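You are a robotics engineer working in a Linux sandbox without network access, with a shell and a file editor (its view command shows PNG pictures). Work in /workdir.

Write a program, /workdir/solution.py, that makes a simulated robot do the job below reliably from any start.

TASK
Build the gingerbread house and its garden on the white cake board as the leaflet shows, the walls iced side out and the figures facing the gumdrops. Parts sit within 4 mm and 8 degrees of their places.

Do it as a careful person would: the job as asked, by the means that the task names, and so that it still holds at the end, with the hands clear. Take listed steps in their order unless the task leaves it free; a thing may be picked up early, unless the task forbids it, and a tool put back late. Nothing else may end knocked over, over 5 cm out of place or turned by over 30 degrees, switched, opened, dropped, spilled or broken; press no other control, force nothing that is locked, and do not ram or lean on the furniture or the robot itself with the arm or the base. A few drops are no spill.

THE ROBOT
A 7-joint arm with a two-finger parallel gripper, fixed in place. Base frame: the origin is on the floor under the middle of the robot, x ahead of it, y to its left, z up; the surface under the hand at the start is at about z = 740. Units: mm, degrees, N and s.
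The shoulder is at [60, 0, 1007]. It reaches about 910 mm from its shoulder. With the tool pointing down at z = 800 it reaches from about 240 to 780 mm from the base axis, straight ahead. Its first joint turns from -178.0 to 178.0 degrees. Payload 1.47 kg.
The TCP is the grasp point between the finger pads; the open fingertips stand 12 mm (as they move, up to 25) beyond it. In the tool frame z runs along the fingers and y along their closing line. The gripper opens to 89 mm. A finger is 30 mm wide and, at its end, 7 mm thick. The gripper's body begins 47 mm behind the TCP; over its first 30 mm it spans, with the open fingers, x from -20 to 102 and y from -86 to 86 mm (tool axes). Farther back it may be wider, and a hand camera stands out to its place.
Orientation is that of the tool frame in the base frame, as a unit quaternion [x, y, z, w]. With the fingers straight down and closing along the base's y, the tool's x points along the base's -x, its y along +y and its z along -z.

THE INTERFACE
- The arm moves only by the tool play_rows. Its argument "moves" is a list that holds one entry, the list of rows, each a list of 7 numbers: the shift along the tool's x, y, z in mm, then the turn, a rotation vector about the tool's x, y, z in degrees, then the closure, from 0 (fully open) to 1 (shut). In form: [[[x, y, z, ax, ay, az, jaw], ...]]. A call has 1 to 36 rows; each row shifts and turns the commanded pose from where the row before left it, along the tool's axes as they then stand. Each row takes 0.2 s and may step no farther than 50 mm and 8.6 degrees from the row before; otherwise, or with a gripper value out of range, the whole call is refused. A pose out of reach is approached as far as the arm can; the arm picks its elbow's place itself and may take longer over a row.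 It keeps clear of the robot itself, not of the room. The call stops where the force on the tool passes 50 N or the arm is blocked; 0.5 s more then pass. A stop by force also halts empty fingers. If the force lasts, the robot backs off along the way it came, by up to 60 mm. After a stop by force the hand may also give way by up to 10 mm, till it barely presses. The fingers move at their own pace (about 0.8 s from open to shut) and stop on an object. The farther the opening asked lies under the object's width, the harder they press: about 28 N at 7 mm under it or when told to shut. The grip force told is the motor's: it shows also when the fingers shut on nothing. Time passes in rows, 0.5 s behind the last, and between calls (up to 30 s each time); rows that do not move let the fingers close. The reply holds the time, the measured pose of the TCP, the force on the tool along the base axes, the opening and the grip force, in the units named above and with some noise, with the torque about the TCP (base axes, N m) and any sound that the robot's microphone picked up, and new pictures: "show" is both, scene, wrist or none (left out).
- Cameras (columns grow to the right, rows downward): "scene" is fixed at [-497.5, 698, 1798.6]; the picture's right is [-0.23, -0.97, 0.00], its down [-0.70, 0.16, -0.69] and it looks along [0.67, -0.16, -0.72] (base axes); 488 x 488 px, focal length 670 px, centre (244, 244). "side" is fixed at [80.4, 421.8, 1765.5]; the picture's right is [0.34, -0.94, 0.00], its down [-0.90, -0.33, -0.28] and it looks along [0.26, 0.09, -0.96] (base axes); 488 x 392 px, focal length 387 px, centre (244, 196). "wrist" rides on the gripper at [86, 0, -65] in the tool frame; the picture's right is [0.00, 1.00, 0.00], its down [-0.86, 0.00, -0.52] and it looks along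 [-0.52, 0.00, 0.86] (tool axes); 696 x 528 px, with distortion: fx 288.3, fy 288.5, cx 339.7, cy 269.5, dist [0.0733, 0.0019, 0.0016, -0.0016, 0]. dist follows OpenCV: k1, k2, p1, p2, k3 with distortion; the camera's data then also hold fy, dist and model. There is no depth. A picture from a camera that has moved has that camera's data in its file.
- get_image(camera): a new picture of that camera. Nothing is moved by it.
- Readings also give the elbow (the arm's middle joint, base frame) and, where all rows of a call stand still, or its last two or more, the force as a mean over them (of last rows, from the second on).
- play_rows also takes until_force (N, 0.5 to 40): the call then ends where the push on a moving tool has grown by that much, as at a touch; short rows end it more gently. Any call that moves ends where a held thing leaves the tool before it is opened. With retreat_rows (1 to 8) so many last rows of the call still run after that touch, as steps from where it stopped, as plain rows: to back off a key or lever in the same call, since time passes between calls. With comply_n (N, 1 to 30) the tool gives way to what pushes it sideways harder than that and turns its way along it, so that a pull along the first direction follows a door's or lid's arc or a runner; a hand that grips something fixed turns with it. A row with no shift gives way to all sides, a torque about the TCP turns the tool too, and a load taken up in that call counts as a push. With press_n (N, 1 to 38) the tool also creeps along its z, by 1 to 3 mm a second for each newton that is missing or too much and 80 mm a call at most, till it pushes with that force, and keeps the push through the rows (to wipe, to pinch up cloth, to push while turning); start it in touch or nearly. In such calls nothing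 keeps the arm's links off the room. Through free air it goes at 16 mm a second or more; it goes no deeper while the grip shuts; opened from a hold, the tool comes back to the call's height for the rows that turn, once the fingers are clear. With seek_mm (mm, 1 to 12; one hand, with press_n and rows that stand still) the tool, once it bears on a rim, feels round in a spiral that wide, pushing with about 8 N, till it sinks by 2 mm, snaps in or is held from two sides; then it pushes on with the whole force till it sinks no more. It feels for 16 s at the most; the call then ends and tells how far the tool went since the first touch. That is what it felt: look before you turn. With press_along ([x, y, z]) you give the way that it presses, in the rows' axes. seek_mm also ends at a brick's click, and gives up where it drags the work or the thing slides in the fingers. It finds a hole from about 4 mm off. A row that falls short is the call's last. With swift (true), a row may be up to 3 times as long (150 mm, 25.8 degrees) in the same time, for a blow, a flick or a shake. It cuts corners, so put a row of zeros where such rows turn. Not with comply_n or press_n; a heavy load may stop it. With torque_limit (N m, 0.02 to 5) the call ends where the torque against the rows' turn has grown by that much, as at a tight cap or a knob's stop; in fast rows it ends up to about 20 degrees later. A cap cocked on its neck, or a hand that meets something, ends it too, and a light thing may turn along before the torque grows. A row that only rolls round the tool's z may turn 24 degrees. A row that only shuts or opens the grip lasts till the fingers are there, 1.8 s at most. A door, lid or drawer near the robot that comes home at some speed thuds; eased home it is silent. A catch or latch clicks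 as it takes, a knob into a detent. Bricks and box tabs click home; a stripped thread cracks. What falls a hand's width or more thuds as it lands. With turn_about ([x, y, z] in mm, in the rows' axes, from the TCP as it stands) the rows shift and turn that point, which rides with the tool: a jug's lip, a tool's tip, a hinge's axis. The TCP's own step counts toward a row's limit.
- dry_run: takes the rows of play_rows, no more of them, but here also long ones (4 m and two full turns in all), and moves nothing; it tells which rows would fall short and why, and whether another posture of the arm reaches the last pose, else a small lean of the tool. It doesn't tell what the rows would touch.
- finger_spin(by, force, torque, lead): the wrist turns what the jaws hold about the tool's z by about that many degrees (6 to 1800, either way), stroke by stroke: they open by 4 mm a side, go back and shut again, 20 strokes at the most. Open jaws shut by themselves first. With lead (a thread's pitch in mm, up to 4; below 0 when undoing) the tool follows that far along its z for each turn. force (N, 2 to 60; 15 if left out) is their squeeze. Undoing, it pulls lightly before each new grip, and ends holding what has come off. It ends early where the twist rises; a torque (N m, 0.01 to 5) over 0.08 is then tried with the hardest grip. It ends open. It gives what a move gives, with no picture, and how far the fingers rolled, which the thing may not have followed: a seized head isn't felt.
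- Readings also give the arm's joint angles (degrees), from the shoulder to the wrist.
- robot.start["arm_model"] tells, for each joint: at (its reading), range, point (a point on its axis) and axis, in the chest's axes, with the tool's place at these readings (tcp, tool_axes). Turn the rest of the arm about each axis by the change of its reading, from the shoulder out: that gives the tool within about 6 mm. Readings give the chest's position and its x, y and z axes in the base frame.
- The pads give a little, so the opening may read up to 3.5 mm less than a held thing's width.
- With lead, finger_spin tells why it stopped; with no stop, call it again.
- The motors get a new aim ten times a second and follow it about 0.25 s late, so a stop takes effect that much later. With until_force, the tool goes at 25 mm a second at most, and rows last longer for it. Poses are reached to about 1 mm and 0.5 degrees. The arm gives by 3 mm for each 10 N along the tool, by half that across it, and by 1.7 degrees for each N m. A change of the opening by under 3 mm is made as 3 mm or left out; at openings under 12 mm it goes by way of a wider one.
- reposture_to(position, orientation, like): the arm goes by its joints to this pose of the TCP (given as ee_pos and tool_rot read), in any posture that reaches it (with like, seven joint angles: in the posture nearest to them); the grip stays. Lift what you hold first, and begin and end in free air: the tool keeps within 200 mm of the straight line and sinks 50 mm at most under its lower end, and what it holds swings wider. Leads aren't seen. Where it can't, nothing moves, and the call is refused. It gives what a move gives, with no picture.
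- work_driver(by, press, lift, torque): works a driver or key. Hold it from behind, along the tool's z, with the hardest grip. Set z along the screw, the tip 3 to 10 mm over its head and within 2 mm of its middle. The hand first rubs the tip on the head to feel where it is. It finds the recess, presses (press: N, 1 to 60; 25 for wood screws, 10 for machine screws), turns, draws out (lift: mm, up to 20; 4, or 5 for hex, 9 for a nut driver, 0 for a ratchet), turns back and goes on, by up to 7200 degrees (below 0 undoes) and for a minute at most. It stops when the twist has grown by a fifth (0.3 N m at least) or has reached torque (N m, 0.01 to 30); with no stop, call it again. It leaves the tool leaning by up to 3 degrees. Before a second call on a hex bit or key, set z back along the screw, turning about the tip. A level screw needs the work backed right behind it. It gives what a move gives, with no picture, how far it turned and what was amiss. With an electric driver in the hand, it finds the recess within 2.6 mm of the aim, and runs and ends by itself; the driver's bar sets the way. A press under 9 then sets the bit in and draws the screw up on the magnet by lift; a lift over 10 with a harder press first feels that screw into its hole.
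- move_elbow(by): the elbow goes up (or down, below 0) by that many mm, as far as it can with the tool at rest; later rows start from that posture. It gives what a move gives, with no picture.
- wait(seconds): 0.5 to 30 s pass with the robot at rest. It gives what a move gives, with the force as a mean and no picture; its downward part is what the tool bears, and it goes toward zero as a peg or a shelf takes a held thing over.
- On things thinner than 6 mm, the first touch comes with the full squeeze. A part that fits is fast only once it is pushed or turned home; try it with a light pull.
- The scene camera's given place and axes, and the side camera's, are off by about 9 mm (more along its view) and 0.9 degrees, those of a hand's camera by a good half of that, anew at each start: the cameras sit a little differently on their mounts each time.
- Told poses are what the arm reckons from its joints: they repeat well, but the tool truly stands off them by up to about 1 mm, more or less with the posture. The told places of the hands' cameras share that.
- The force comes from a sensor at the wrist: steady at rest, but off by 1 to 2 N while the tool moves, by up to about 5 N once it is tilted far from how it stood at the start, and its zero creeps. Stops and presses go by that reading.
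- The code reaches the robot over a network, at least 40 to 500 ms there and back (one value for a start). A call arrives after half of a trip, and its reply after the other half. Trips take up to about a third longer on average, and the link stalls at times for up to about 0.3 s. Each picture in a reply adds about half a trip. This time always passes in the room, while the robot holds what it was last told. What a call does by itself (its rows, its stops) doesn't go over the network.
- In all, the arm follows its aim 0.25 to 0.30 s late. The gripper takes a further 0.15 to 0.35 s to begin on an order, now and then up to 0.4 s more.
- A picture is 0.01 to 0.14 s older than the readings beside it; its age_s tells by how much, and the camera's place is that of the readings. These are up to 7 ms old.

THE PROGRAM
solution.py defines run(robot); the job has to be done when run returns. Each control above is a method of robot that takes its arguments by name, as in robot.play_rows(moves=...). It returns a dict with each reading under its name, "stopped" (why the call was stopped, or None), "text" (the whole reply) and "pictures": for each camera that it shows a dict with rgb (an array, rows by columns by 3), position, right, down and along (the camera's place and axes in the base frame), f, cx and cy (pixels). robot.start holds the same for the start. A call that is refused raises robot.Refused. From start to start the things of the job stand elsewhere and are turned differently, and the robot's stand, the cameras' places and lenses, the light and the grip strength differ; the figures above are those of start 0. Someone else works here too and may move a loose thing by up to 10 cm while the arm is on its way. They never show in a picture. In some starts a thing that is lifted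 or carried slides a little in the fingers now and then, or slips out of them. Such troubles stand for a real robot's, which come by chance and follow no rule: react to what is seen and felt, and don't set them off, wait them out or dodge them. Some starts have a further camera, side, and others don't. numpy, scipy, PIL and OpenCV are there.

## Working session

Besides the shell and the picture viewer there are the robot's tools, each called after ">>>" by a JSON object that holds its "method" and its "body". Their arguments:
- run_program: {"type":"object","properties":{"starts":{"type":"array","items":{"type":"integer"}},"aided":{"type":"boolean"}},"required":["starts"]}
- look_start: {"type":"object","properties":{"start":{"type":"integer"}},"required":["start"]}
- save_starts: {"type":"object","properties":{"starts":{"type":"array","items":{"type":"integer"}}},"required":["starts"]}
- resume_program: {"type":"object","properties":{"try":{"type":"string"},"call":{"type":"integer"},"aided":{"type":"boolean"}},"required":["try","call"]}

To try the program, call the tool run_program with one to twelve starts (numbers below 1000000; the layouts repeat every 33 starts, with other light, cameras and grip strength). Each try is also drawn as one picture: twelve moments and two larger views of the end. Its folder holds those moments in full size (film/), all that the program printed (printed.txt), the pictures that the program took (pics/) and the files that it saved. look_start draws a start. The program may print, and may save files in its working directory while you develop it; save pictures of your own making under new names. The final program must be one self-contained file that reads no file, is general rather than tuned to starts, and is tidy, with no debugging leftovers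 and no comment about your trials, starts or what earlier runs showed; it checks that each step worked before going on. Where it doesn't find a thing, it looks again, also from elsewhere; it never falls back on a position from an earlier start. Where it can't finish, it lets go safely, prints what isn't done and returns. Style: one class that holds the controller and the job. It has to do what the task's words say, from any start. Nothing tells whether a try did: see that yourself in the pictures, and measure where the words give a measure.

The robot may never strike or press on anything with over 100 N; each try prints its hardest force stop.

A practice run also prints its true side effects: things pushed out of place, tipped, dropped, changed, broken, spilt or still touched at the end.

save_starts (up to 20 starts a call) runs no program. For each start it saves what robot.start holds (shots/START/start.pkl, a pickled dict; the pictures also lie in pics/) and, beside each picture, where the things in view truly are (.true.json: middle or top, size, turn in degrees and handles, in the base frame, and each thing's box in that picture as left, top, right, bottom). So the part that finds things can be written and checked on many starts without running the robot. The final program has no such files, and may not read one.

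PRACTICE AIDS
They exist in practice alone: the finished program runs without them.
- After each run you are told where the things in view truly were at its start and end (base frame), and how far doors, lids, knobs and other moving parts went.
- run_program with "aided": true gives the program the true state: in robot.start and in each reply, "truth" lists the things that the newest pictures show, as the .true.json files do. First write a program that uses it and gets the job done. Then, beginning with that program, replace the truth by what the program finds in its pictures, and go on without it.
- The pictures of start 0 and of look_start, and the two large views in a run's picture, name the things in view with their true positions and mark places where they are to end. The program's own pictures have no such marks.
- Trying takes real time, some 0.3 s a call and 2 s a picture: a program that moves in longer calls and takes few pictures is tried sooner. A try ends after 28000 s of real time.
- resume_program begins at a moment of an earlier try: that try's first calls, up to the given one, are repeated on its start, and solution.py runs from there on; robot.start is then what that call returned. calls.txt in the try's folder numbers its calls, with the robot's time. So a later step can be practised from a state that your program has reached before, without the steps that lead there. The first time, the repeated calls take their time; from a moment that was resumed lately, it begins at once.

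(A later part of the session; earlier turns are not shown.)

```bash
cd /workdir && cat src/c_job.py | sed -n 1,290p
```

```text
    def relocate(self, stand):
        """Looks for the board, the rack or the tray around its last place."""
        views = []
        for attempt in range(4):
            views.append(self.look(stand.pose[:3, 3], 330, earlier=views))
            if attempt:
                riders = [(part, inv(stand.pose) @ part.pose) for part in self.known() if part.on is stand]
                around = level(stand.pose)
                for part, _ in riders:
                    part.pose = None
                T, score = self.search(stand, views, around, 140, np.arange(-36, 37, 2), 4, (9, 9, 1.5, 0, 0, 5))
                for part, seat in riders:
                    self.put(part, stand.pose @ seat)
                self.log("relocate", stand.name, (inv(stand.pose) @ T)[:3, 3], score)  #D
                if score > 0.35:
                    self.put(stand, T)
                    self.put(stand, self.fit(stand, views, (3, 3, 1.5, 0, 0, 2))[0])
                    return views
        raise RuntimeError(f"the {stand.name} was not found again")

    def refresh(self, stand, views):
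        """Corrects the pose of a plate from close views. False if it is in view but not where it was."""
        T, score = self.fit(stand, views, (1.5, 1.5, 0.8, 0.05, 0.05, 0.4), level(stand.pose), reach=8)
        self.log("  refresh", stand.name, (inv(stand.pose) @ T)[:3, 3], spin(inv(stand.pose) @ T), score)  #D
        if score > 0.5:
            self.put(stand, level(T))
        return score > 0.5

    # ------------------------------------------------------------ finding the loose parts

    def ground(self, origin, direction, height):
        """Where a ray comes down to this height above the plates, or above the table beside them."""
        point = origin + direction * (self.table + 16 + height - origin[2]) / direction[2]
        if any(np.all(abs(carry(inv(plate.pose), point)[:2]) < plate.shape.corners[2, :2])
               for plate in (self.board, self.rack, self.tray)):
            return point
        return origin + direction * (self.table + height - origin[2]) / direction[2]

    def spot(self, thing, views):
        """Places that look like this gumdrop, or like this slab's knob; the likeliest first."""
        paint, height, size = ("red", 15, 430) if thing.kind == "slab" else (thing.paint, 10, 340)
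        places = []
        for view in views:
            mask = sum(stencil(view, other.shape.solids, other.pose) for other in self.known(thing) if other.kind != "base")
            for pixel, area, roundness in blobs(view, paint, cv2.dilate(mask, np.ones((5, 5)))):
                sight = rays(view, pixel)[0]
                if sight[2] < -0.3:
                    point = self.ground(view.pose[:3, 3], sight, height)
                    depth, lean = (point - view.pose[:3, 3]) @ view.pose[:3, 2], sight @ view.pose[:3, 2]
                    odd = abs(np.log(area * (depth / view.lens[0, 0]) ** 2 * lean / size))
                    if odd < 1.3:
                        places.append((point, roundness * np.exp(-odd ** 2) * sight[2] ** 2))
        ranked = []
        while places:
            best = max(places, key=lambda place: place[1])[0]
            ranked.append((sum(weight for point, weight in places if norm(point - best) < 28), best))
            places = [place for place in places if norm(place[0] - best) >= 28]
        self.log("  spots", thing.name, [(round(w, 2), carry(inv(self.board.pose), p).round()) for w, p in sorted(ranked, key=lambda place: -place[0])[:4]])  #D
        return [point for _, point in sorted(ranked, key=lambda place: -place[0])]

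    def fit_slab(self, thing, views, knob):
        T, score = self.search(thing, views, pose(*(knob - 15 * UP)), 20, range(0, 180, 4), 2, (6, 6, 8, 12, 12, 6))

        def icing(T):
            return sum(np.sum(likeness(read(view, pixels[None])[0], "white")[framed(view, pixels) & framed(view, pixels[::-1])])
                       for view in views for pixels in [project(view, carry(T, SCALLOPS))])

        self.log("  slab", thing.name, T[:3, 3], bearing(T[:3, 0]), angle(T[:3, 2], UP), score, icing(T) - icing(T @ pose(rz=180)))  #D
        return max(T, T @ pose(rz=180), key=icing), score

    def fit_gumdrop(self, thing, views, near):
        lines = []
        for view in views:
            sights = [rays(view, pixel)[0] for pixel, area, _ in blobs(view, thing.paint) if 150 < area < 9000]
            sights = [(angle(sight, near - view.pose[:3, 3]), sight) for sight in sights]
            lines += [(view.pose[:3, 3], sight) for off, sight in sorted(sights, key=lambda s: s[0])[:1] if off < 14]
        centre = meeting_point(lines, near)
        leans = [(0, 0), (180, 0), *itertools.product([90], range(0, 360, 45)), *itertools.product([45, 135], range(0, 360, 90))]
        fits = [self.fit(thing, views, HANDLING["gumdrop"].slack, pose(*centre, rz=side) @ pose(ry=lean), 8) for lean, side in leans]
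        T, score = max(fits, key=lambda result: result[1])
        self.log("  gumdrop", thing.name, carry(inv(self.board.pose), T[:3, 3]), "axis", self.board.pose[:3, :3].T @ T[:3, 2], score, "next", max([s for U, s in fits if angle(U[:3, 2], T[:3, 2]) > 25] + [0]))  #D
        return self.fit(thing, views, HANDLING["gumdrop"].slack, T, 3)

    def identify(self, thing, point):
        """Takes close looks at a place; if the slab or gumdrop is there, notes its pose and gives the views."""
        views, distance = [], 170 if thing.kind == "slab" else 120
        across = unit(cross(point - self.shoulder, UP))
        for toward in (UP + 0.7 * across, UP - 0.7 * across, UP):
            views.append(self.look(point, distance, toward, earlier=views, thing=thing))
            if len(views) > 1:
                T, score = (self.fit_slab if thing.kind == "slab" else self.fit_gumdrop)(thing, views, point)
                if score > 0.55:
                    thing.on = None
                    self.put(thing, T)
                    return views
        return None

    def scan(self, places, distance=300):
        return [self.look(carry(self.tray.pose, (x, y, 0)), distance) for x, y in places]

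    def map_loose_parts(self):
        """Notes roughly where the slabs and the gumdrops lie, so that the hand keeps off them."""
        views = self.scan([(-130, 60), (-90, -110), (110, -90), (110, 90)])
        self.refresh(self.tray, views)
        for part in self.parts:
            if part.kind == "slab":
                fits = (self.fit_slab(part, views, point) for point in self.spot(part, views)[:4])
                self.put(part, next((T for T, score in fits if score > 0.5), None))
            elif part.kind == "gumdrop":
                self.put(part, next((pose(*point) for point in self.spot(part, views)), None))

    def find(self, thing):
        """Looks for a part that is not where it was thought to be."""
        self.log("FIND", thing.name)  #D
        if thing.on is not None:
            self.relocate(thing.on)
            return
        last = self.tray.pose[:3, 3] if thing.pose is None else thing.pose[:3, 3]
        self.put(thing, None)
        tried = []
        for place in [last] + [carry(self.tray.pose, (x, y, 0)) for x, y in (
                (-140, 60), (-140, -110), (60, -150), (160, -60), (160, 100), (0, 150), (-300, -130), (-300, 150), (-460, 0))]:
            for point in self.spot(thing, [self.look(place, 260)])[:2]:
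                if all(norm(point - other) > 20 for other in tried):
                    tried.append(point)
                    if self.identify(thing, point):
                        return
        raise RuntimeError("it was not found")

    # ------------------------------------------------------------ planning a move

    def grasps(self, thing):
        """(cost, tool pose in the thing's frame) of the ways to take hold of it."""
        tip = fingertip(HANDLING[thing.kind].width)
        if thing.kind == "gumdrop":
            axis = thing.pose[:3, 2]
            sides = [bearing(plate.pose[:3, 0]) + side for plate, step in ((self.board, 15), (self.tray, 90))
                     for side in range(0, 360, step)]
            sides += [bearing(axis), bearing(-axis)] if abs(axis[2]) < 0.98 else []
            for side, pitch, shift, depth in itertools.product(sides, (-30, -15, 0, 15, 30, 45), (-9, -5, 0, 5, 9), (3.5, 6)):
                grasp = inv(thing.pose) @ at(thing.pose[:3, 3], downward(side, pitch)) @ pose(shift, 0, depth - tip)
                yield abs(pitch) / 20 + abs(shift) / 8 + (6 - depth) / 4 + 8 * abs(grasp[2, 1]), grasp
            return
        top = thing.shape.corners[:, 2].max()
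        pinch, sides, pitches = {"biscuit": (top * 0.88 - 6, (0, 180), range(-50, 51, 5)),
                                 "post": (47, range(0, 360, 15), range(-30, 41, 10)),
                                 "ridge": (12, (0, 180), (0,)),
                                 "slab": (23.5, range(0, 360, 30), (0, -15, 15, -25, 25))}[thing.kind]
        for side, pitch in itertools.product(sides, pitches):
            grasp = pose(z=pinch) @ downward(side, pitch) @ pose(z=15 - tip)
            if thing.kind == "slab":
                grasp = grasp @ pose(x=-pitch / 4)
                corners = carry(grasp, [(-15, 0, tip), (15, 0, tip)])
                grasp = pose(z=8.5 - corners[:, 2].min()) @ grasp
            yield abs(pitch) / (6 if thing.kind == "slab" else 12), grasp

    @staticmethod
    def turnings(grasp):
        """(cost, pitch of the hand, whether it is the last move) for setting down a gumdrop that is held so."""
        across, lean = abs(grasp[2, 1]), np.degrees(np.arctan2(grasp[2, 0], -grasp[2, 2]))
        if across > 0.3:
            return [(36 if across > 0.95 else 45, 0, False)]
        options = [(0, lean, True), (15, lean, False)] if -35 < lean < 50 else []
        for pitch in (-30, 0, 30, 45, 60, 65):
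            rest = abs(wrap(lean - pitch))
            options.append((abs(pitch) / 30 + (15 + rest / 5 if rest < 33 else 30 + abs(rest - 90) / 10 if 60 < rest < 125 else 45), pitch, False))
        return options

    def free_seats(self, thing):
        """(stand, seat) of the empty slots and holes off the board that would take the thing."""
        return [(getattr(self, stand), seat) for _, form, stand, seat, _ in STEPS
                if form is thing.shape and stand and not any(
                    norm(other.pose[:3, 3] - carry(getattr(self, stand).pose, seat[:3, 3])) < 10
                    for other in self.known(self.held) if other.shape is form)]

    def targets(self, thing, grasp):
        """(cost, target) of the poses in which a thing that is held so may be let go.

        Those off the board are stops on the way, where the hand takes a new hold."""
        goal = self.board.pose @ thing.goal
        if thing.kind != "gumdrop":
            turns = {"post": range(0, 360, 15), "ridge": (0, 180)}.get(thing.kind, (0,))
            places = [(0, self.board, thing.goal)]
            places += [(8 + norm((stand.pose @ seat)[:2, 3] - self.shoulder[:2]) / 100, stand, seat)
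                       for stand, seat in self.free_seats(thing)]
            return [(cost, Record(pose=stand.pose @ seat @ pose(rz=turn), stand=stand))
                    for cost, stand, seat in places for turn in turns]
        spots = carry(self.tray.pose, [(x, y, 0) for x in (-70, -20, 30) for y in (0, 40, 80)])
        others = [self.middle(other) for other in self.known(thing) if other.kind != "base"]
        spots = sorted(spots, key=lambda p: norm(p - self.tray.pose[:3, 3]) / 4 - min(80, norm(others - p, axis=1).min()))
        targets = []
        for cost, pitch, last in self.turnings(grasp):
            if last:
                first = bearing(self.board.pose[:3, 0]) - side_of(goal @ grasp)
                targets += [(cost, Record(pose=goal @ pose(rz=first + turn), stand=self.board)) for turn in range(0, 360, 15)]
                continue
            for (rank, spot), side in itertools.product(enumerate(spots[:2]), range(0, 360, 20)):
                T = at((0, 0, 0), downward(side, pitch) @ inv(grasp))
                T = at(spot - UP * carry(T, thing.shape.corners)[:, 2].min(), T)
                facing = max(0, T[:3, 2] @ unit(self.shoulder - spot)) if cost >= 30 else 0
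                targets.append((cost + rank / 2 + 5 * facing, Record(pose=T, stand=self.tray)))
        return targets

    @staticmethod
    def backed_off(thing, T, distance=55):
        """The tool pose T, this far back along the way that the fingers come in."""
        return pose(z=distance) @ T if thing.kind == "gumdrop" else T @ pose(z=-distance)

    def opening(self, thing, grasp):
        if thing.kind == "gumdrop":
            return np.ptp(thing.shape.corners @ grasp[:3, 1]) + 8
        return HANDLING[thing.kind].opening

    def effort(self, thing, T, gap):
        """The cost of having the open hand at T, on its way there and back."""
        cost = self.strain(T) + self.strain(self.backed_off(thing, T)) / 2 + self.strain(pose(z=14) @ T) / 2
        for distance, needed in ((0, 1.0), (14, 1.0), (32, 2.0), (55, 7.0)):
            if cost < np.inf:
                room = self.clearance(self.backed_off(thing, T, distance), gap, (thing,))
                cost += np.inf if room < needed else 3 / room
        return cost

    def choose_target(self, thing, grasp):
        gap = HANDLING[thing.kind].opening
        return cheapest([(cost + self.strain(target.pose @ grasp) / 2, target) for cost, target in self.targets(thing, grasp)],
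                        lambda target: self.effort(thing, target.pose @ grasp, gap), 1.5)

    def choose_grasp(self, thing):
        def least(grasp):
            return min(option[0] for option in self.turnings(grasp)) if thing.kind == "gumdrop" else 0

        def surcharge(grasp):
            cost = self.effort(thing, thing.pose @ grasp, self.opening(thing, grasp))
            if cost < np.inf:
                key = tuple(np.round(inv(grasp)[:3, 2 if thing.kind in ("post", "gumdrop") else 0:], 1).ravel())
                if key not in placing:
                    placing[key] = self.choose_target(thing, grasp)[0]
                cost += placing[key] - least(grasp)
            return cost

        placing = {}
        cost, grasp = cheapest([(cost + least(grasp) + norm(spin(inv(self.aim) @ thing.pose @ grasp)) / 150, grasp)
                                for cost, grasp in self.grasps(thing)], surcharge, 3.5 if thing.kind == "gumdrop" else 1.5)
        if grasp is None:
            raise RuntimeError("the hand can't get at it")
        self.log("  grasp", thing.name, cost, "side", wrap(side_of(thing.pose @ grasp) - bearing(self.board.pose[:3, 0])), "tilt", angle((thing.pose @ grasp)[:3, 2], -UP), "span", self.posture(thing.pose @ grasp).span, "room", self.clearance(thing.pose @ grasp, self.opening(thing, grasp), (thing,)), inv(grasp)[:3, 3], self.turnings(grasp)[0] if thing.kind == "gumdrop" else "")  #D
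        return grasp

    # ------------------------------------------------------------ picking

    def settle(self, T, point, tolerance, axes=np.eye(4)):
        """Goes to the tool pose T, with a point of the tool frame within the tolerances along the axes.

        The motors go by coarse steps, so the hand rocks a little about the point until they happen to suit."""
        for k in range(8):
            self.move(T @ about(point, pose(rx=0.5 * np.sin(2.4 * k), ry=0.5 * np.cos(2.4 * k) * bool(k))))
            error = (carry(self.tool, point) - carry(T, point)) @ axes[:3, :3]
            if norm(error / tolerance) < 1 + k / 8:
                break
        return error

    def measure(self, thing):
        """Looks at the thing from the side and from where the hand will go in. Gives the grasp, or None."""
        if thing.kind == "gumdrop":
            self.gap = HANDLING["gumdrop"].opening
            views = self.identify(thing, thing.pose[:3, 3])
            if views is None:
                return None
            for plate in (self.board, self.tray):
                self.refresh(plate, views)
            grasp = self.choose_grasp(thing)
        else:
            grasp = self.choose_grasp(thing)
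            above, middle = self.backed_off(thing, thing.pose @ grasp), self.middle(thing)
            across = above[:3, 1] * np.sign(above[:3, 1] @ (self.shoulder - middle))
            self.gap = self.opening(thing, grasp)
            views = [self.look(middle, 115 + 0.6 * thing.shape.radius, UP + across, above, thing=thing)]
            if thing.on is not None and not self.refresh(thing.on, views):
                return None
        self.gap = self.opening(thing, grasp)
        views.append(self.view_from(self.backed_off(thing, thing.pose @ grasp)))
        T, score = self.fit(thing, views, HANDLING[thing.kind].slack, reach=4 if thing.kind == "gumdrop" else 10)
        last = self.match(thing, T, views[-1], 2)
        self.log("  measure", thing.name, T[:3, 3], (inv(thing.pose) @ T)[:3, 3], spin(inv(thing.pose) @ T), score, last and (last.hits / last.count, last.count))  #D
        if score < 0.4 or (last and last.hits < 0.25 * last.count - 3):
            return None
        if thing.kind == "gumdrop":
            grasp = inv(T) @ pose(*(T - thing.pose)[:3, 3]) @ thing.pose @ grasp
        self.put(thing, T)
```

```bash
cd /workdir && cat src/c_job.py | sed -n 290,540p; cat src/z_debug.py; cat lg.sh; cat build.py
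```

```text
        self.put(thing, T)
        return grasp

    def grip(self, thing):
        """Closes softly on the thing. The grip force scatters, so a weak hold is let go and tried again."""
        handling, opening = HANDLING[thing.kind], self.gap
        squeeze = handling.squeeze
        for attempt in range(8):
            self.set_gap(squeeze)
            force = self.reply["grip_force"]
            self.log("  grip", squeeze, self.reply["finger_gap"], force)  #D
            if force >= handling.firm * (1 if attempt < 5 else 0.7):
                return True
            if force < 0.4 and attempt >= 2:
                break
            self.set_gap(min(opening, handling.width + 12))
            squeeze = max(6.02, squeeze - 0.5, handling.squeeze - 1)
        self.set_gap(opening)
        return False

    def pick(self, thing):
        self.tidy_arm()
        grasp = None if thing.pose is None else self.measure(thing)
        if grasp is None:
            self.find(thing)
            return
        T = thing.pose @ grasp
        self.move(self.backed_off(thing, T, 42), rest=0)
        self.move(T, step=3.5, until_force=2.5)
        self.log("  down", (inv(T) @ self.tool)[:3, 3], self.reply["stopped"], self.reply["wrist_force"])  #D
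        short = norm((T - self.tool)[:3, 3])
        if self.reply["stopped"] and short < 3.5:
            T = self.backed_off(thing, T, short + 0.5)
        if short < 3.5:
            self.settle(T, (0, 0, 0), (1.2, 0.8, 0.6 if thing.kind == "ridge" else 1.2), T)
        if short >= 3.5 or not self.grip(thing):
            self.move(self.backed_off(thing, T), step=15)
            return
        if thing.kind == "gumdrop" and abs(grasp[2, 1]) < 0.3:
            grasp = swing(UP - grasp[2, 1] * grasp[:3, 1], UP) @ grasp
            off = inv(self.tool) @ T
        else:
            off = inv(self.tool) @ thing.pose @ grasp
        self.held, self.hold = thing, pose(off[0, 3], 0, off[2, 3], ry=spin(off)[1]) @ inv(grasp)
        thing.on, thing.done = None, False
        self.check_hold(self.snap(), False)  #D
        self.move(pose(z=14) @ self.aim, step=4, rest=0)
        self.log("  lifted", off[:3, 3], spin(off), self.reply["grip_force"], self.reply["wrist_force"])  #D

    # ------------------------------------------------------------ placing

    def check_hold(self, view, apply=True):
        """Compares the held thing with a picture, and notes how it has slid in the fingers."""
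        thing = self.held
        pads = view.tool @ pose(z=12)
        still, expected = self.fit(thing, [view], (0.3, 0.3, 0.3, 0.25, 0.3, 0.25), reach=3, axes=pads)
        slid, score = self.fit(thing, [view], (3, 0.3, 3, 0.3, 3, 0.3), reach=14, axes=pads)
        D = inv(pads) @ slid @ inv(thing.pose) @ pads; E = inv(pads) @ still @ inv(thing.pose) @ pads  #D
        self.log("  hold", expected, E[:3, 3], spin(E), "loose", score, D[:3, 3], spin(D), self.reply["grip_force"])  #D
        if not apply: return True  #D
        steady = score < max(expected + 0.15, 0.4)
        if not steady: self.log("SLID")  #D
        if not steady or thing.kind == "post":
            self.put(thing, still if steady else slid)
            self.hold = inv(view.tool) @ thing.pose
        return steady

    def bring(self, T, **options):
        """Moves the held thing to the pose T."""
        return self.move(T @ inv(self.hold), **options)

    def easiest(self, *poses):
        """The number of the pose of the held thing that suits the arm best and leaves the hand most room."""
        tools = [T @ inv(self.hold) for T in poses]
        return int(np.argmin([self.strain(T) - self.clearance(T, self.gap) / 10 for T in tools]))

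    def press_home(self, target):
        """Lowers the held thing, which is in its slot or hole, to the bottom."""
        for force in (1.2, 1.8):
            if self.bring(target @ pose(z=-0.8), step=1.0, until_force=force, rest=0):
                break
            if (inv(target) @ self.held.pose)[2, 3] < 2:
                break
        self.log("  seated", (inv(target) @ self.held.pose)[:3, 3], self.reply["stopped"] and "STOP", self.reply["wrist_force"])  #D

    def feel_in(self, T, point, depth, play, tries):
        """Lowers a point of the held thing by `depth` under the rim, which it meets at the pose T.

        The point has this much play along T's x and y. Where it meets the rim, the likeliest spot left is tried."""
        shifts = np.mgrid[-3:3.1:0.2, -3:3.1:0.2].reshape(2, -1).T
        odds = 1 / (1 + np.sum((shifts / 0.5) ** 2, axis=1)) ** 2
        fits = np.exp(-np.sum(((shifts[:, None] - shifts) / play) ** 4, axis=2))
        axes, rim_height = level(T), carry(T, point)[2]
        self.bring(pose(z=3) @ T, step=2.5, until_force=1.5, rest=0)
        for attempt in range(tries):
            shift = shifts[np.argmax(fits @ odds - 1e-4 * norm(shifts, axis=1))]
            above = pose(*(axes[:3, :2] @ shift + 2.5 * UP)) @ T
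            error = self.settle(above @ inv(self.hold), carry(self.hold, point), (*np.multiply(play, 0.4), 2), axes)
            free = self.move(pose(z=-2.5 - depth) @ self.aim, step=0.7, until_force=0.9, rest=0)
            sunk = rim_height - carry(self.held.pose, point)[2]
            self.log("  peck", shift, shift + error[:2], sunk, "free" if free else "STOP", self.reply["wrist_force"])  #D
            if free or sunk > 2.3:
                return pose(*(axes[:3, :2] @ (shift + error[:2])))
            odds *= 1 - 0.85 * np.exp(-np.sum(((shifts - shift - error[:2]) / play) ** 4, axis=1))
            self.move(pose(z=3) @ self.aim, step=3, rest=0)
        raise RuntimeError("it does not go in")

    def insert(self, target):
        """Sets the held post or biscuit into its hole or slot.

        A gable or a figure goes in by one corner, which then slides to the end of the slot."""
        thing = self.held
        if thing.kind == "post" or thing.shape is WALL:
            play = (0.55, 0.55) if thing.kind == "post" else (9, 0.8)
            self.press_home(self.feel_in(target @ pose(z=10), (0, 0, 0), 4.5, play, 9 if thing.kind == "post" else 4) @ target)
            return
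        half = thing.shape.corners[0, 0]
        tilt, depth = (4, 5.5) if thing.shape is GABLE else (10, 3.5)

        def cornered(end, along, height, tilt):
            return target @ pose(end * along, 0, height) @ about((end * half, 0, 0), pose(ry=end * tilt))

        end = (1, -1)[self.easiest(*(cornered(end, 0, 5, tilt) for end in (1, -1)))]
        target = self.feel_in(cornered(end, -3, 10, tilt), (end * half, 0, 0), depth, (9, 0.8), 3) @ target
        way = [cornered(end, 2, 10 - depth, tilt), cornered(end, 2, 8.5 - depth, tilt / 2), cornered(end, 1.5, 3.5, 0)]
        steps = [T @ inv(self.hold) for T in way]
        free = self.play(self.path(steps, 1.5, 1.2), until_force=2.5)
        self.log("  slid in", free, (inv(target) @ thing.pose)[:3, 3], self.reply["wrist_force"])  #D
        self.press_home(target)

    def lay(self, target, up):
        """Lowers the held thing along `up` until it rests."""
        above = pose(*(5 * up)) @ target
        self.bring(above, step=3, until_force=1.5, rest=0)
        self.settle(above @ inv(self.hold), self.hold[:3, 3], (0.6, 0.6, 2), target)
        self.move(pose(*(-7 * up)) @ self.aim, step=0.8, until_force=0.9, rest=0)
        self.log("  laid", (inv(target) @ self.held.pose)[:3, 3], self.reply["stopped"] and "STOP", self.reply["wrist_force"])  #D

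    def hover(self, stand, seat, offset):
        """Holds the thing off its seat, and checks both the hold and the stand in a picture. Gives the seat's pose."""
        for _ in range(3):
            view = self.view_from(stand.pose @ seat @ offset @ inv(self.hold))
            steady = self.check_hold(view)
            if not self.refresh(stand, [view]):
                self.relocate(stand)
            elif steady:
                break
        return stand.pose @ seat

    def place(self, thing):
        _, target = self.choose_target(thing, inv(self.hold))
        if target is None:
            raise RuntimeError("the hand can't get to its place")
        stand = target.stand
        seat = inv(stand.pose) @ target.pose @ pose(y=2 * (thing.kind == "slab"))
        up = (stand.pose @ seat)[:3, 2] if thing.kind == "slab" else UP
        self.log("  place", thing.name, stand.name, "side", wrap(side_of(target.pose @ inv(self.hold)) - bearing(self.board.pose[:3, 0])), "tilt", angle((target.pose @ inv(self.hold))[:3, 2], -UP), "room", self.clearance(target.pose @ inv(self.hold), 25))  #D
        if thing.shape is WALL and stand is self.board:
            # A wall passes down between the gables askew, where it has more room.
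            entries = [pose(-3.3 * end, 3, 14) @ about((45 * end, 0, 0), pose(rz=-22 * end)) for end in (1, -1)]
            entry = entries[self.easiest(*(target.pose @ entry for entry in entries))]
            T = self.hover(stand, seat, pose(z=104) @ entry)
            if not self.bring(T @ entry, step=3.5, until_force=1.5):
                raise RuntimeError("it caught on the way down")
            self.play(self.path([T @ pose(z=14) @ inv(self.hold)], 4, 4))
            T = self.hover(stand, seat, pose(z=14))
        else:
            T = self.hover(stand, seat, pose(*(22 * up @ target.pose[:3, :3])))
        if thing.kind in ("biscuit", "post"):
            self.insert(T)
        else:
            self.lay(T, up)
        self.let_go(T)
        if thing.kind != "gumdrop" or stand is self.board:
            thing.on = stand
        if stand is self.board:
            self.put(thing, self.board.pose @ thing.goal)
            thing.done = self.in_place(thing, [self.latest()])

    def let_go(self, T):
        thing, self.held = self.held, None
        self.put(thing, T)
        self.set_gap(self.opening(thing, inv(self.hold)))
        self.move(self.backed_off(thing, self.aim), step=12, rest=2, show="wrist")

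    def in_place(self, thing, views):
        """Whether the thing sits well within the allowance, going by these views and one more."""
        goal, middle = self.board.pose @ thing.goal, self.middle(thing)
        across = self.aim[:3, 1] * np.sign(self.aim[:3, 1] @ (middle - carry(self.board.pose, PEAK[:3, 3]) + unit(self.shoulder - middle)))
        views = views + [self.look(middle, 115 + 0.6 * thing.shape.radius, UP + across, earlier=views, thing=thing)]
        self.refresh(self.board, views)
        goal = self.board.pose @ thing.goal
        T, score = self.fit(thing, views, np.sign(HANDLING[thing.kind].slack) * (4, 4, 4, 6, 6, 6), goal, 10)
        off = inv(goal) @ T
        shift, turn = norm(carry(off, thing.shape.middle) - thing.shape.middle), norm(spin(off))
        self.log("  CHECK", thing.name, off[:3, 3], spin(off), score)  #D
        if score < 0.35:
            self.put(thing, None)
            thing.on = None
            return False
        self.put(thing, T)
        return shift < 3 and turn < 6.5

    # ------------------------------------------------------------ the job

    def retreat(self):
        """Draws the hand straight up out of a tight spot."""
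        if self.clearance(self.aim, self.gap) < 20 or self.held is not None:
            self.move(self.within_reach(pose(z=40) @ self.aim), step=10)

    def assemble(self, thing):
        for attempt in range(6 if thing.kind == "gumdrop" else 4):
            self.log("==", thing.name, attempt)  #D
            try:
                if self.held is None:
                    self.pick(thing)
                if self.held is not None:
                    self.place(thing)
            except RuntimeError as error:
                self.log("ERROR", error, [l for l in traceback.format_exc().split("\n") if ", in " in l][-3:])  #D
                self.retreat()
            if thing.done:
                return
        if self.held is not None:
            raise RuntimeError("stuck")

    def build(self):
        self.gap = 30
        views = self.find_stands([self.find_board()])
        self.floor = self.table + 60
        self.calibrate(views)
        self.map_loose_parts()
        for part in self.parts:
            self.assemble(part)
        print("not done:", [part.name for part in self.parts if not part.done])


def run(robot):
    b = Builder(robot)
    try:
        b.build()
    finally:
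        b.dump()




import pickle, time, os, traceback  #D
np.set_printoptions(suppress=True, precision=2, linewidth=220, legacy="1.25")  #D
def _log(self, *a):  #D
    print(f"[{self.calls} {self.reply['time']:.0f}s]", *[round(float(x), 2) if isinstance(x, (float, np.floating)) else x for x in a], file=open('log.txt', 'a'))  #D
def _extra(self):  #D
    return [l for l in self.reply['text'].split('\n') if l.split(':')[0] not in ('time','ee_pos','tool_rot','wrist_force','moment','finger_gap','grip_force','joint angles','elbow','chest position','chest axes','mean force',"joints allow a turn about the tool's z of")]  #D
def _draw(self, thing, T, found, x, score):  #D
    self.fits.append(dict(call=self.calls, name=thing.name, T=T, x=x, score=score, views=[dict(number=m.view.number, camera=m.view.camera, pose=m.view.pose, lens=m.view.lens, dist=m.view.dist, tool=m.view.tool, gap=m.view.gap, count=m.count, pixels=m.pixels.astype('f4'), model=project(m.view, carry(T, outline(thing.shape.edges, T, m.view)[:, 0])).astype('f4')) for m in found]))  #D
def _dump(self):  #D
    pickle.dump(dict(fits=self.fits, gains=self.gains, lens_error=self.lens_error, kept=self.kept, trail=self.trail, things={t.name: t.pose for t in self.things}), open('dump.pkl', 'wb'))  #D
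    print("cpu", round(time.process_time() - _t0), "calls", self.calls, "shots", self.shots)  #D
def _watch(self):  #D
    self.trail.append((self.calls, self.reply["time"], self.tool, self.reply["joint angles"], self.reply["wrist_force"], self.reply["grip_force"], self.reply["finger_gap"], self.held and self.held.name, self.hold, self.reply.get("truth")))  #D
    truth = self.reply.get("truth")  #D
    if truth and self.held is not None and self.held.kind != "gumdrop" and self.reply.get("pictures"):  #D
        things = truth["things"] if isinstance(truth, dict) else truth  #D
        mid = self.middle(self.held); t = min(things, key=lambda t: norm(t["centre"] - mid))  #D
        self.log("    truth", t["name"], (t["centre"] - mid) @ self.tool[:3, :3])  #D
Builder.watch, Builder.trail = _watch, []  #D
Builder.log, Builder.extra, Builder.draw, Builder.dump, Builder.calls, Builder.shots, Builder.fits, Builder.kept = _log, _extra, _draw, _dump, 0, 0, [], []  #D
_t0 = time.process_time()  #D
Builder.counts = {}  #D
#!/bin/bash
# lg.sh run from to
grep -v -E "spots|  down|  grip|lifted|refresh|white|guesses" runs/$1*/log.txt | sed -E 's/  +/ /g; s/\[ /[/g; s/File "solution.py", //g' | cut -c1-${4:-150} | sed -n "${2:-1},${3:-999}p"
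import sys,re
job=sys.argv[1]; final=len(sys.argv)>2
s=''.join(open(f'src/{n}.py').read() for n in ('a_core','b_ctl',job)+(() if final else ('z_debug',)))
if final: s=''.join(l for l in s.splitlines(True) if not l.rstrip().endswith('#D'))
open('solution.py','w').write(s); compile(s,'s','exec'); print(len(s.splitlines()),'lines')
```

```bash
cd /workdir && ls runs | tail -8; wc -l runs/020*/log.txt; grep -n "==" runs/020_start8/log.txt | head -40
```

```text
018_start1
018_start2
019_start2
020_start1
020_start2
020_start8
020_start9
tmp
  154 runs/020_start1/log.txt
  511 runs/020_start2/log.txt
  207 runs/020_start8/log.txt
  191 runs/020_start9/log.txt
 1063 total
18:[15 54s] == door gable 0
39:[45 131s] == back gable 0
56:[62 177s] == left wall 0
75:[80 226s] == right wall 0
94:[100 286s] == right roof slab 0
108:[115 324s] == left roof slab 0
122:[129 359s] == ridge stick 0
141:[146 398s] == back left post 0
163:[208 505s] == back left post 1
178:[265 593s] == back left post 2
193:[311 666s] == back left post 3
```

```bash
cd /workdir && grep -n "==" runs/020_start2/log.txt | tail -60 | awk '{printf "%s | ", $0} END {print ""}'
```

```text
90:[46 148s] == right wall 2 | 95:[47 150s] == right wall 3 | 100:[48 152s] == right roof slab 0 | 105:[49 154s] == right roof slab 1 | 110:[50 156s] == right roof slab 2 | 115:[51 158s] == right roof slab 3 | 120:[52 160s] == left roof slab 0 | 125:[53 163s] == left roof slab 1 | 130:[54 165s] == left roof slab 2 | 135:[55 167s] == left roof slab 3 | 140:[56 169s] == ridge stick 0 | 145:[57 171s] == ridge stick 1 | 150:[58 173s] == ridge stick 2 | 155:[59 176s] == ridge stick 3 | 160:[60 178s] == back left post 0 | 165:[61 180s] == back left post 1 | 170:[62 182s] == back left post 2 | 175:[63 184s] == back left post 3 | 180:[64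 186s] == back right post 0 | 185:[65 188s] == back right post 1 | 190:[66 190s] == back right post 2 | 195:[67 193s] == back right post 3 | 200:[68 195s] == front left post 0 | 205:[69 197s] == front left post 1 | 210:[70 199s] == front left post 2 | 215:[71 201s] == front left post 3 | 220:[72 203s] == front right post 0 | 225:[73 205s] == front right post 1 | 230:[74 208s] == front right post 2 | 235:[75 210s] == front right post 3 | 240:[76 212s] == left tree 0 | 245:[77 214s] == left tree 1 | 250:[78 216s] == left tree 2 | 255:[79 218s] == left tree 3 | 260:[80 220s] == right tree 0 | 265:[81 222s] == right tree 1 | 270:[82 225s] == right tree 2 | 275:[83 227s] == right tree 3 | 295:[100 271s] == man 0 | 312:[117 310s] == snowman 0 | 330:[136 354s] == red gumdrop 0 | 346:[152 400s] == yellow gumdrop 0 | 360:[166 468s] == yellow gumdrop 1 | 374:[180 519s] == yellow gumdrop 2 | 388:[196 563s] == yellow gumdrop 3 | 393:[198 576s] == yellow gumdrop 4 | 398:[200 593s] == yellow gumdrop 5 | 412:[221 651s] == green gumdrop 0 | 431:[236 706s] == green gumdrop 1 | 445:[251 749s] == green gumdrop 2 | 450:[254 766s] == green gumdrop 3 | 455:[257 784s] == green gumdrop 4 | 460:[260 801s] == green gumdrop 5 | 465:[263 818s] == orange gumdrop 0 | 470:[265 824s] == orange gumdrop 1 | 475:[267 834s] == orange gumdrop 2 | 480:[269 845s] == orange gumdrop 3 | 485:[271 855s] == orange gumdrop 4 | 490:[274 871s] == orange gumdrop 5 | 495:[276 878s] == purple gumdrop 0 | 
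```

```bash
cd /workdir && ./lg.sh 020_start8 1 300 170 | tail -75
```

```text
[123 345s] truth roof slab [0.56 -0.31 0.24]
[123 345s] hold 0.83 [0.01 0.07 0.02] [-0.04 0.14 0.11] loose 0.81 [-0.07 -0.02 -0.24] [0.01 0.42 0.04] 4.8
[126 351s] laid [-0.05 0.84 0.92] STOP [0.1, 0.5, -0.4]
[129 359s] CHECK left roof slab [-0.73 -0.11 -0.11] [-0.01 -0.34 0.24] 0.95
[129 359s] == ridge stick 0
[129 359s] grasp ridge stick 2.12 side -179.13 tilt 0.0 span 380.9 room 8.96 [-0. -0. 21.88] 
[131 366s] measure ridge stick [464.69 210.48 767.7 ] [0.78 0.22 -0.83] [0. 0.2 0.03] 0.84 (0.8601792648763418, 150)
[137 376s] hold 0.68 [0.12 0.3 0. ] [-0.04 -0.02 0.08] loose 0.75 [-1.65 0.33 -0.43] [-0.06 1.26 0.12] 6.9
[138 379s] place ridge stick board side 90.0 tilt 0.07 room 5.1
[139 384s] truth long candy stick [1.18 -0.03 -0.5 ]
[139 384s] hold 0.52 [0.06 0.31 0.05] [-0.04 0.08 0.04] loose 0.75 [1.33 0.26 0.24] [-0.04 2.47 0.28] 6.1
[139 384s] SLID
[140 386s] truth long candy stick [-0.62 -0.17 -0.26]
[140 386s] hold 0.7 [-0.11 -0.08 -0.04] [0.01 0.04 -0.04] loose 0.76 [0.08 -0.09 -0.59] [0.01 0.65 -0.04] 6.2
[143 391s] laid [-0.27 -0.04 1.86] STOP [0.3, 0.0, 0.3]
[146 398s] CHECK ridge stick [-0.97 0.35 0.36] [-0. 0.54 0.21] 0.73
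[146 398s] == back left post 0
[146 398s] grasp back left post 1.98 side 75.84 tilt 0.0 span 467.33 room 11.02 [-0. -0. 56.88] 
[148 405s] measure back left post [582.8 140.73 745.12] [-0.77 -0.08 -0.18] [0.01 0.86 0. ] 0.79 (0.8615504137194535, 62)
[152 414s] hold 0.0 [-0. -0. 0.] [-0. 0. -0.] loose 0.0 [-0. -0. 0.] [-0. 0. -0.] 6.0
[153 416s] place back left post board side 150.0 tilt 0.03 room 7.95
[154 422s] truth short candy stick [0.29 0.1 0.12]
[154 422s] hold 0.53 [0.04 0. 0.06] [-0.03 -0.01 -0. ] loose 0.4 [-0.25 0.01 0.24] [-0.04 -0.69 -0. ] 5.7
[159 431s] peck [0. 0.] [0.12 0.18] 1.46 STOP [0.4, 0.3, 0.1]
[163 437s] peck [-0.2 -0.2] [-0.39 -0.11] 1.36 STOP [0.3, 0.4, 0.2]
[170 448s] peck [0.4 -0.2] [0.25 -0.11] 1.26 STOP [0.4, 0.1, 0.2]
[173 453s] peck [-0.2 0.6] [-0.13 0.43] 1.36 STOP [0.6, 0.2, 0.5]
[177 459s] peck [0. -0.8] [-0.14 -0.93] 1.06 STOP [0.6, 0.1, 0.2]
[184 469s] peck [0.8 -0.2] [1.09 -0.11] 1.26 STOP [0.5, 0.0, 0.3]
[191 480s] peck [-0.8 0.2] [-1.09 0.3 ] 1.66 STOP [0.3, 0.2, -0.1]
[200 492s] peck [0.4 0.8] [0.46 0.46] 1.26 STOP [0.3, 0.3, 0.4]
[206 502s] peck [0.4 -0.6] [0.3 -0.8] 1.46 STOP [0.4, 0.4, 0.3]
[207 503s] ERROR it does not go in [' line 1310, in place', ' line 1255, in insert', ' line 1246, in feel_in']
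[208 505s] == back left post 1
[208 505s] place back left post board side 150.0 tilt 0.05 room 7.93
[209 506s] truth short candy stick [0.2 -0.19 0.26]
[209 506s] hold 0.53 [0.01 0.06 0.03] [-0.03 -0.02 0. ] loose 0.56 [0.05 0.07 0.04] [-0.04 -0.11 0. ] 6.2
[219 522s] peck [0. 0.] [0.06 0.73] 1.68 STOP [0.5, 0.3, 0.5]
[226 532s] peck [0. -0.2] [-0.02 -0. ] 1.58 STOP [0.3, 0.0, 0.6]
[230 538s] peck [0. -0.2] [0.08 -0.31] 1.68 STOP [0.2, 0.0, 0.5]
[237 549s] peck [-0.6 0. ] [-0.38 0.14] 1.78 STOP [0.3, -0.1, 0.4]
[243 558s] peck [0.6 0. ] [0.76 -0.13] 1.58 STOP [0.3, 0.1, 0.5]
[250 569s] peck [-0.4 -0.6] [-0.28 -0.5 ] 1.68 STOP [0.1, -0.3, 0.5]
[254 575s] peck [0.6 0.6] [0.62 0.61] 1.38 STOP [0.1, -0.1, 0.3]
[258 582s] peck [-0.8 0.4] [-0.91 0.21] 1.78 STOP [0.1, -0.3, 0.3]
[263 590s] peck [0.4 -1. ] [0.4 -1.09] 1.78 STOP [0.3, -0.2, 0.3]
[264 591s] ERROR it does not go in [' line 1310, in place', ' line 1255, in insert', ' line 1246, in feel_in']
[265 593s] == back left post 2
[265 593s] place back left post board side 150.0 tilt 0.08 room 7.89
[266 594s] truth short candy stick [-0.14 0.28 -0.48]
[266 594s] hold 0.55 [-0.14 0.05 -0.14] [-0.03 -0.03 0. ] loose 0.35 [-0.76 0. 0.08] [-0.01 -1.3 -0. ] 6.1
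[270 602s] peck [0. 0.] [-0.08 0.02] 1.45 STOP [0.2, 0.0, 0.1]
[276 611s] peck [0.2 0. ] [0.05 -0.07] 1.64 STOP [0.2, -0.3, 0.4]
[281 619s] peck [0.2 0.4] [0.07 0.32] 1.64 STOP [0.3, 0.1, 0.3]
[284 624s] peck [-0.2 -0.6] [0.01 -0.61] 1.45 STOP [0.4, -0.3, 0.4]
[288 630s] peck [-0.8 0. ] [-0.96 0.17] 1.65 STOP [0.3, 0.0, 0.2]
[294 640s] peck [0.8 0. ] [0.64 0.13] 1.54 STOP [0.5, -0.3, 0.3]
[302 651s] peck [-0.2 0.8] [-0.22 0.63] 1.45 STOP [0.6, -0.4, 0.2]
[305 656s] peck [-0.6 -0.6] [-0.44 -0.74] 2.05 STOP [0.2, -0.3, 0.3]
[309 663s] peck [0.8 -0.6] [0.85 -0.46] 1.45 STOP [0.5, 0.0, 0.2]
[310 664s] ERROR it does not go in [' line 1310, in place', ' line 1255, in insert', ' line 1246, in feel_in']
[311 666s] == back left post 3
[311 666s] place back left post board side 150.0 tilt 0.13 room 7.92
[312 668s] truth short candy stick [0.49 0.75 0.27]
[312 668s] hold 0.5 [-0.1 0.09 -0.07] [-0.02 -0.06 0. ] loose 0.53 [-0.22 0.08 -0.02] [-0.03 -0.27 0. ] 5.6
[318 678s] peck [0. 0.] [0.2 -0.02] 1.61 STOP [0.4, -0.2, 0.4]
[324 687s] peck [-0.2 0. ] [-0.22 0.17] 1.51 STOP [0.4, -0.1, 0.2]
[331 697s] peck [-0.2 -0.4] [-0.37 -0.61] 1.51 STOP [0.7, -0.2, 0.5]
[339 709s] peck [0.4 0.4] [0.64 0.29] 1.61 STOP [0.5, -0.3, 0.8]
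[346 720s] peck [-0.4 0.4] [-0.3 0.54] 1.51 STOP [0.4, -0.2, 0.4]
[349 725s] peck [0.4 -0.6] [0.5 -0.75] 1.41 STOP [0.3, -0.3, 0.3]
[354 733s] peck [-0.8 0. ] [-1.04 -0.05] 1.61 STOP [0.5, -0.4, 0.4]
[357 738s] peck [0.2 1. ] [0.2 0.92] 1.61 STOP [0.7, -0.1, 0.6]
[364 748s] peck [0. -0.4] [-0.29 -0.53] 1.51 STOP [0.3, -0.3, 0.6]
[365 750s] ERROR it does not go in [' line 1310, in place', ' line 1255, in insert', ' line 1246, in feel_in']
```

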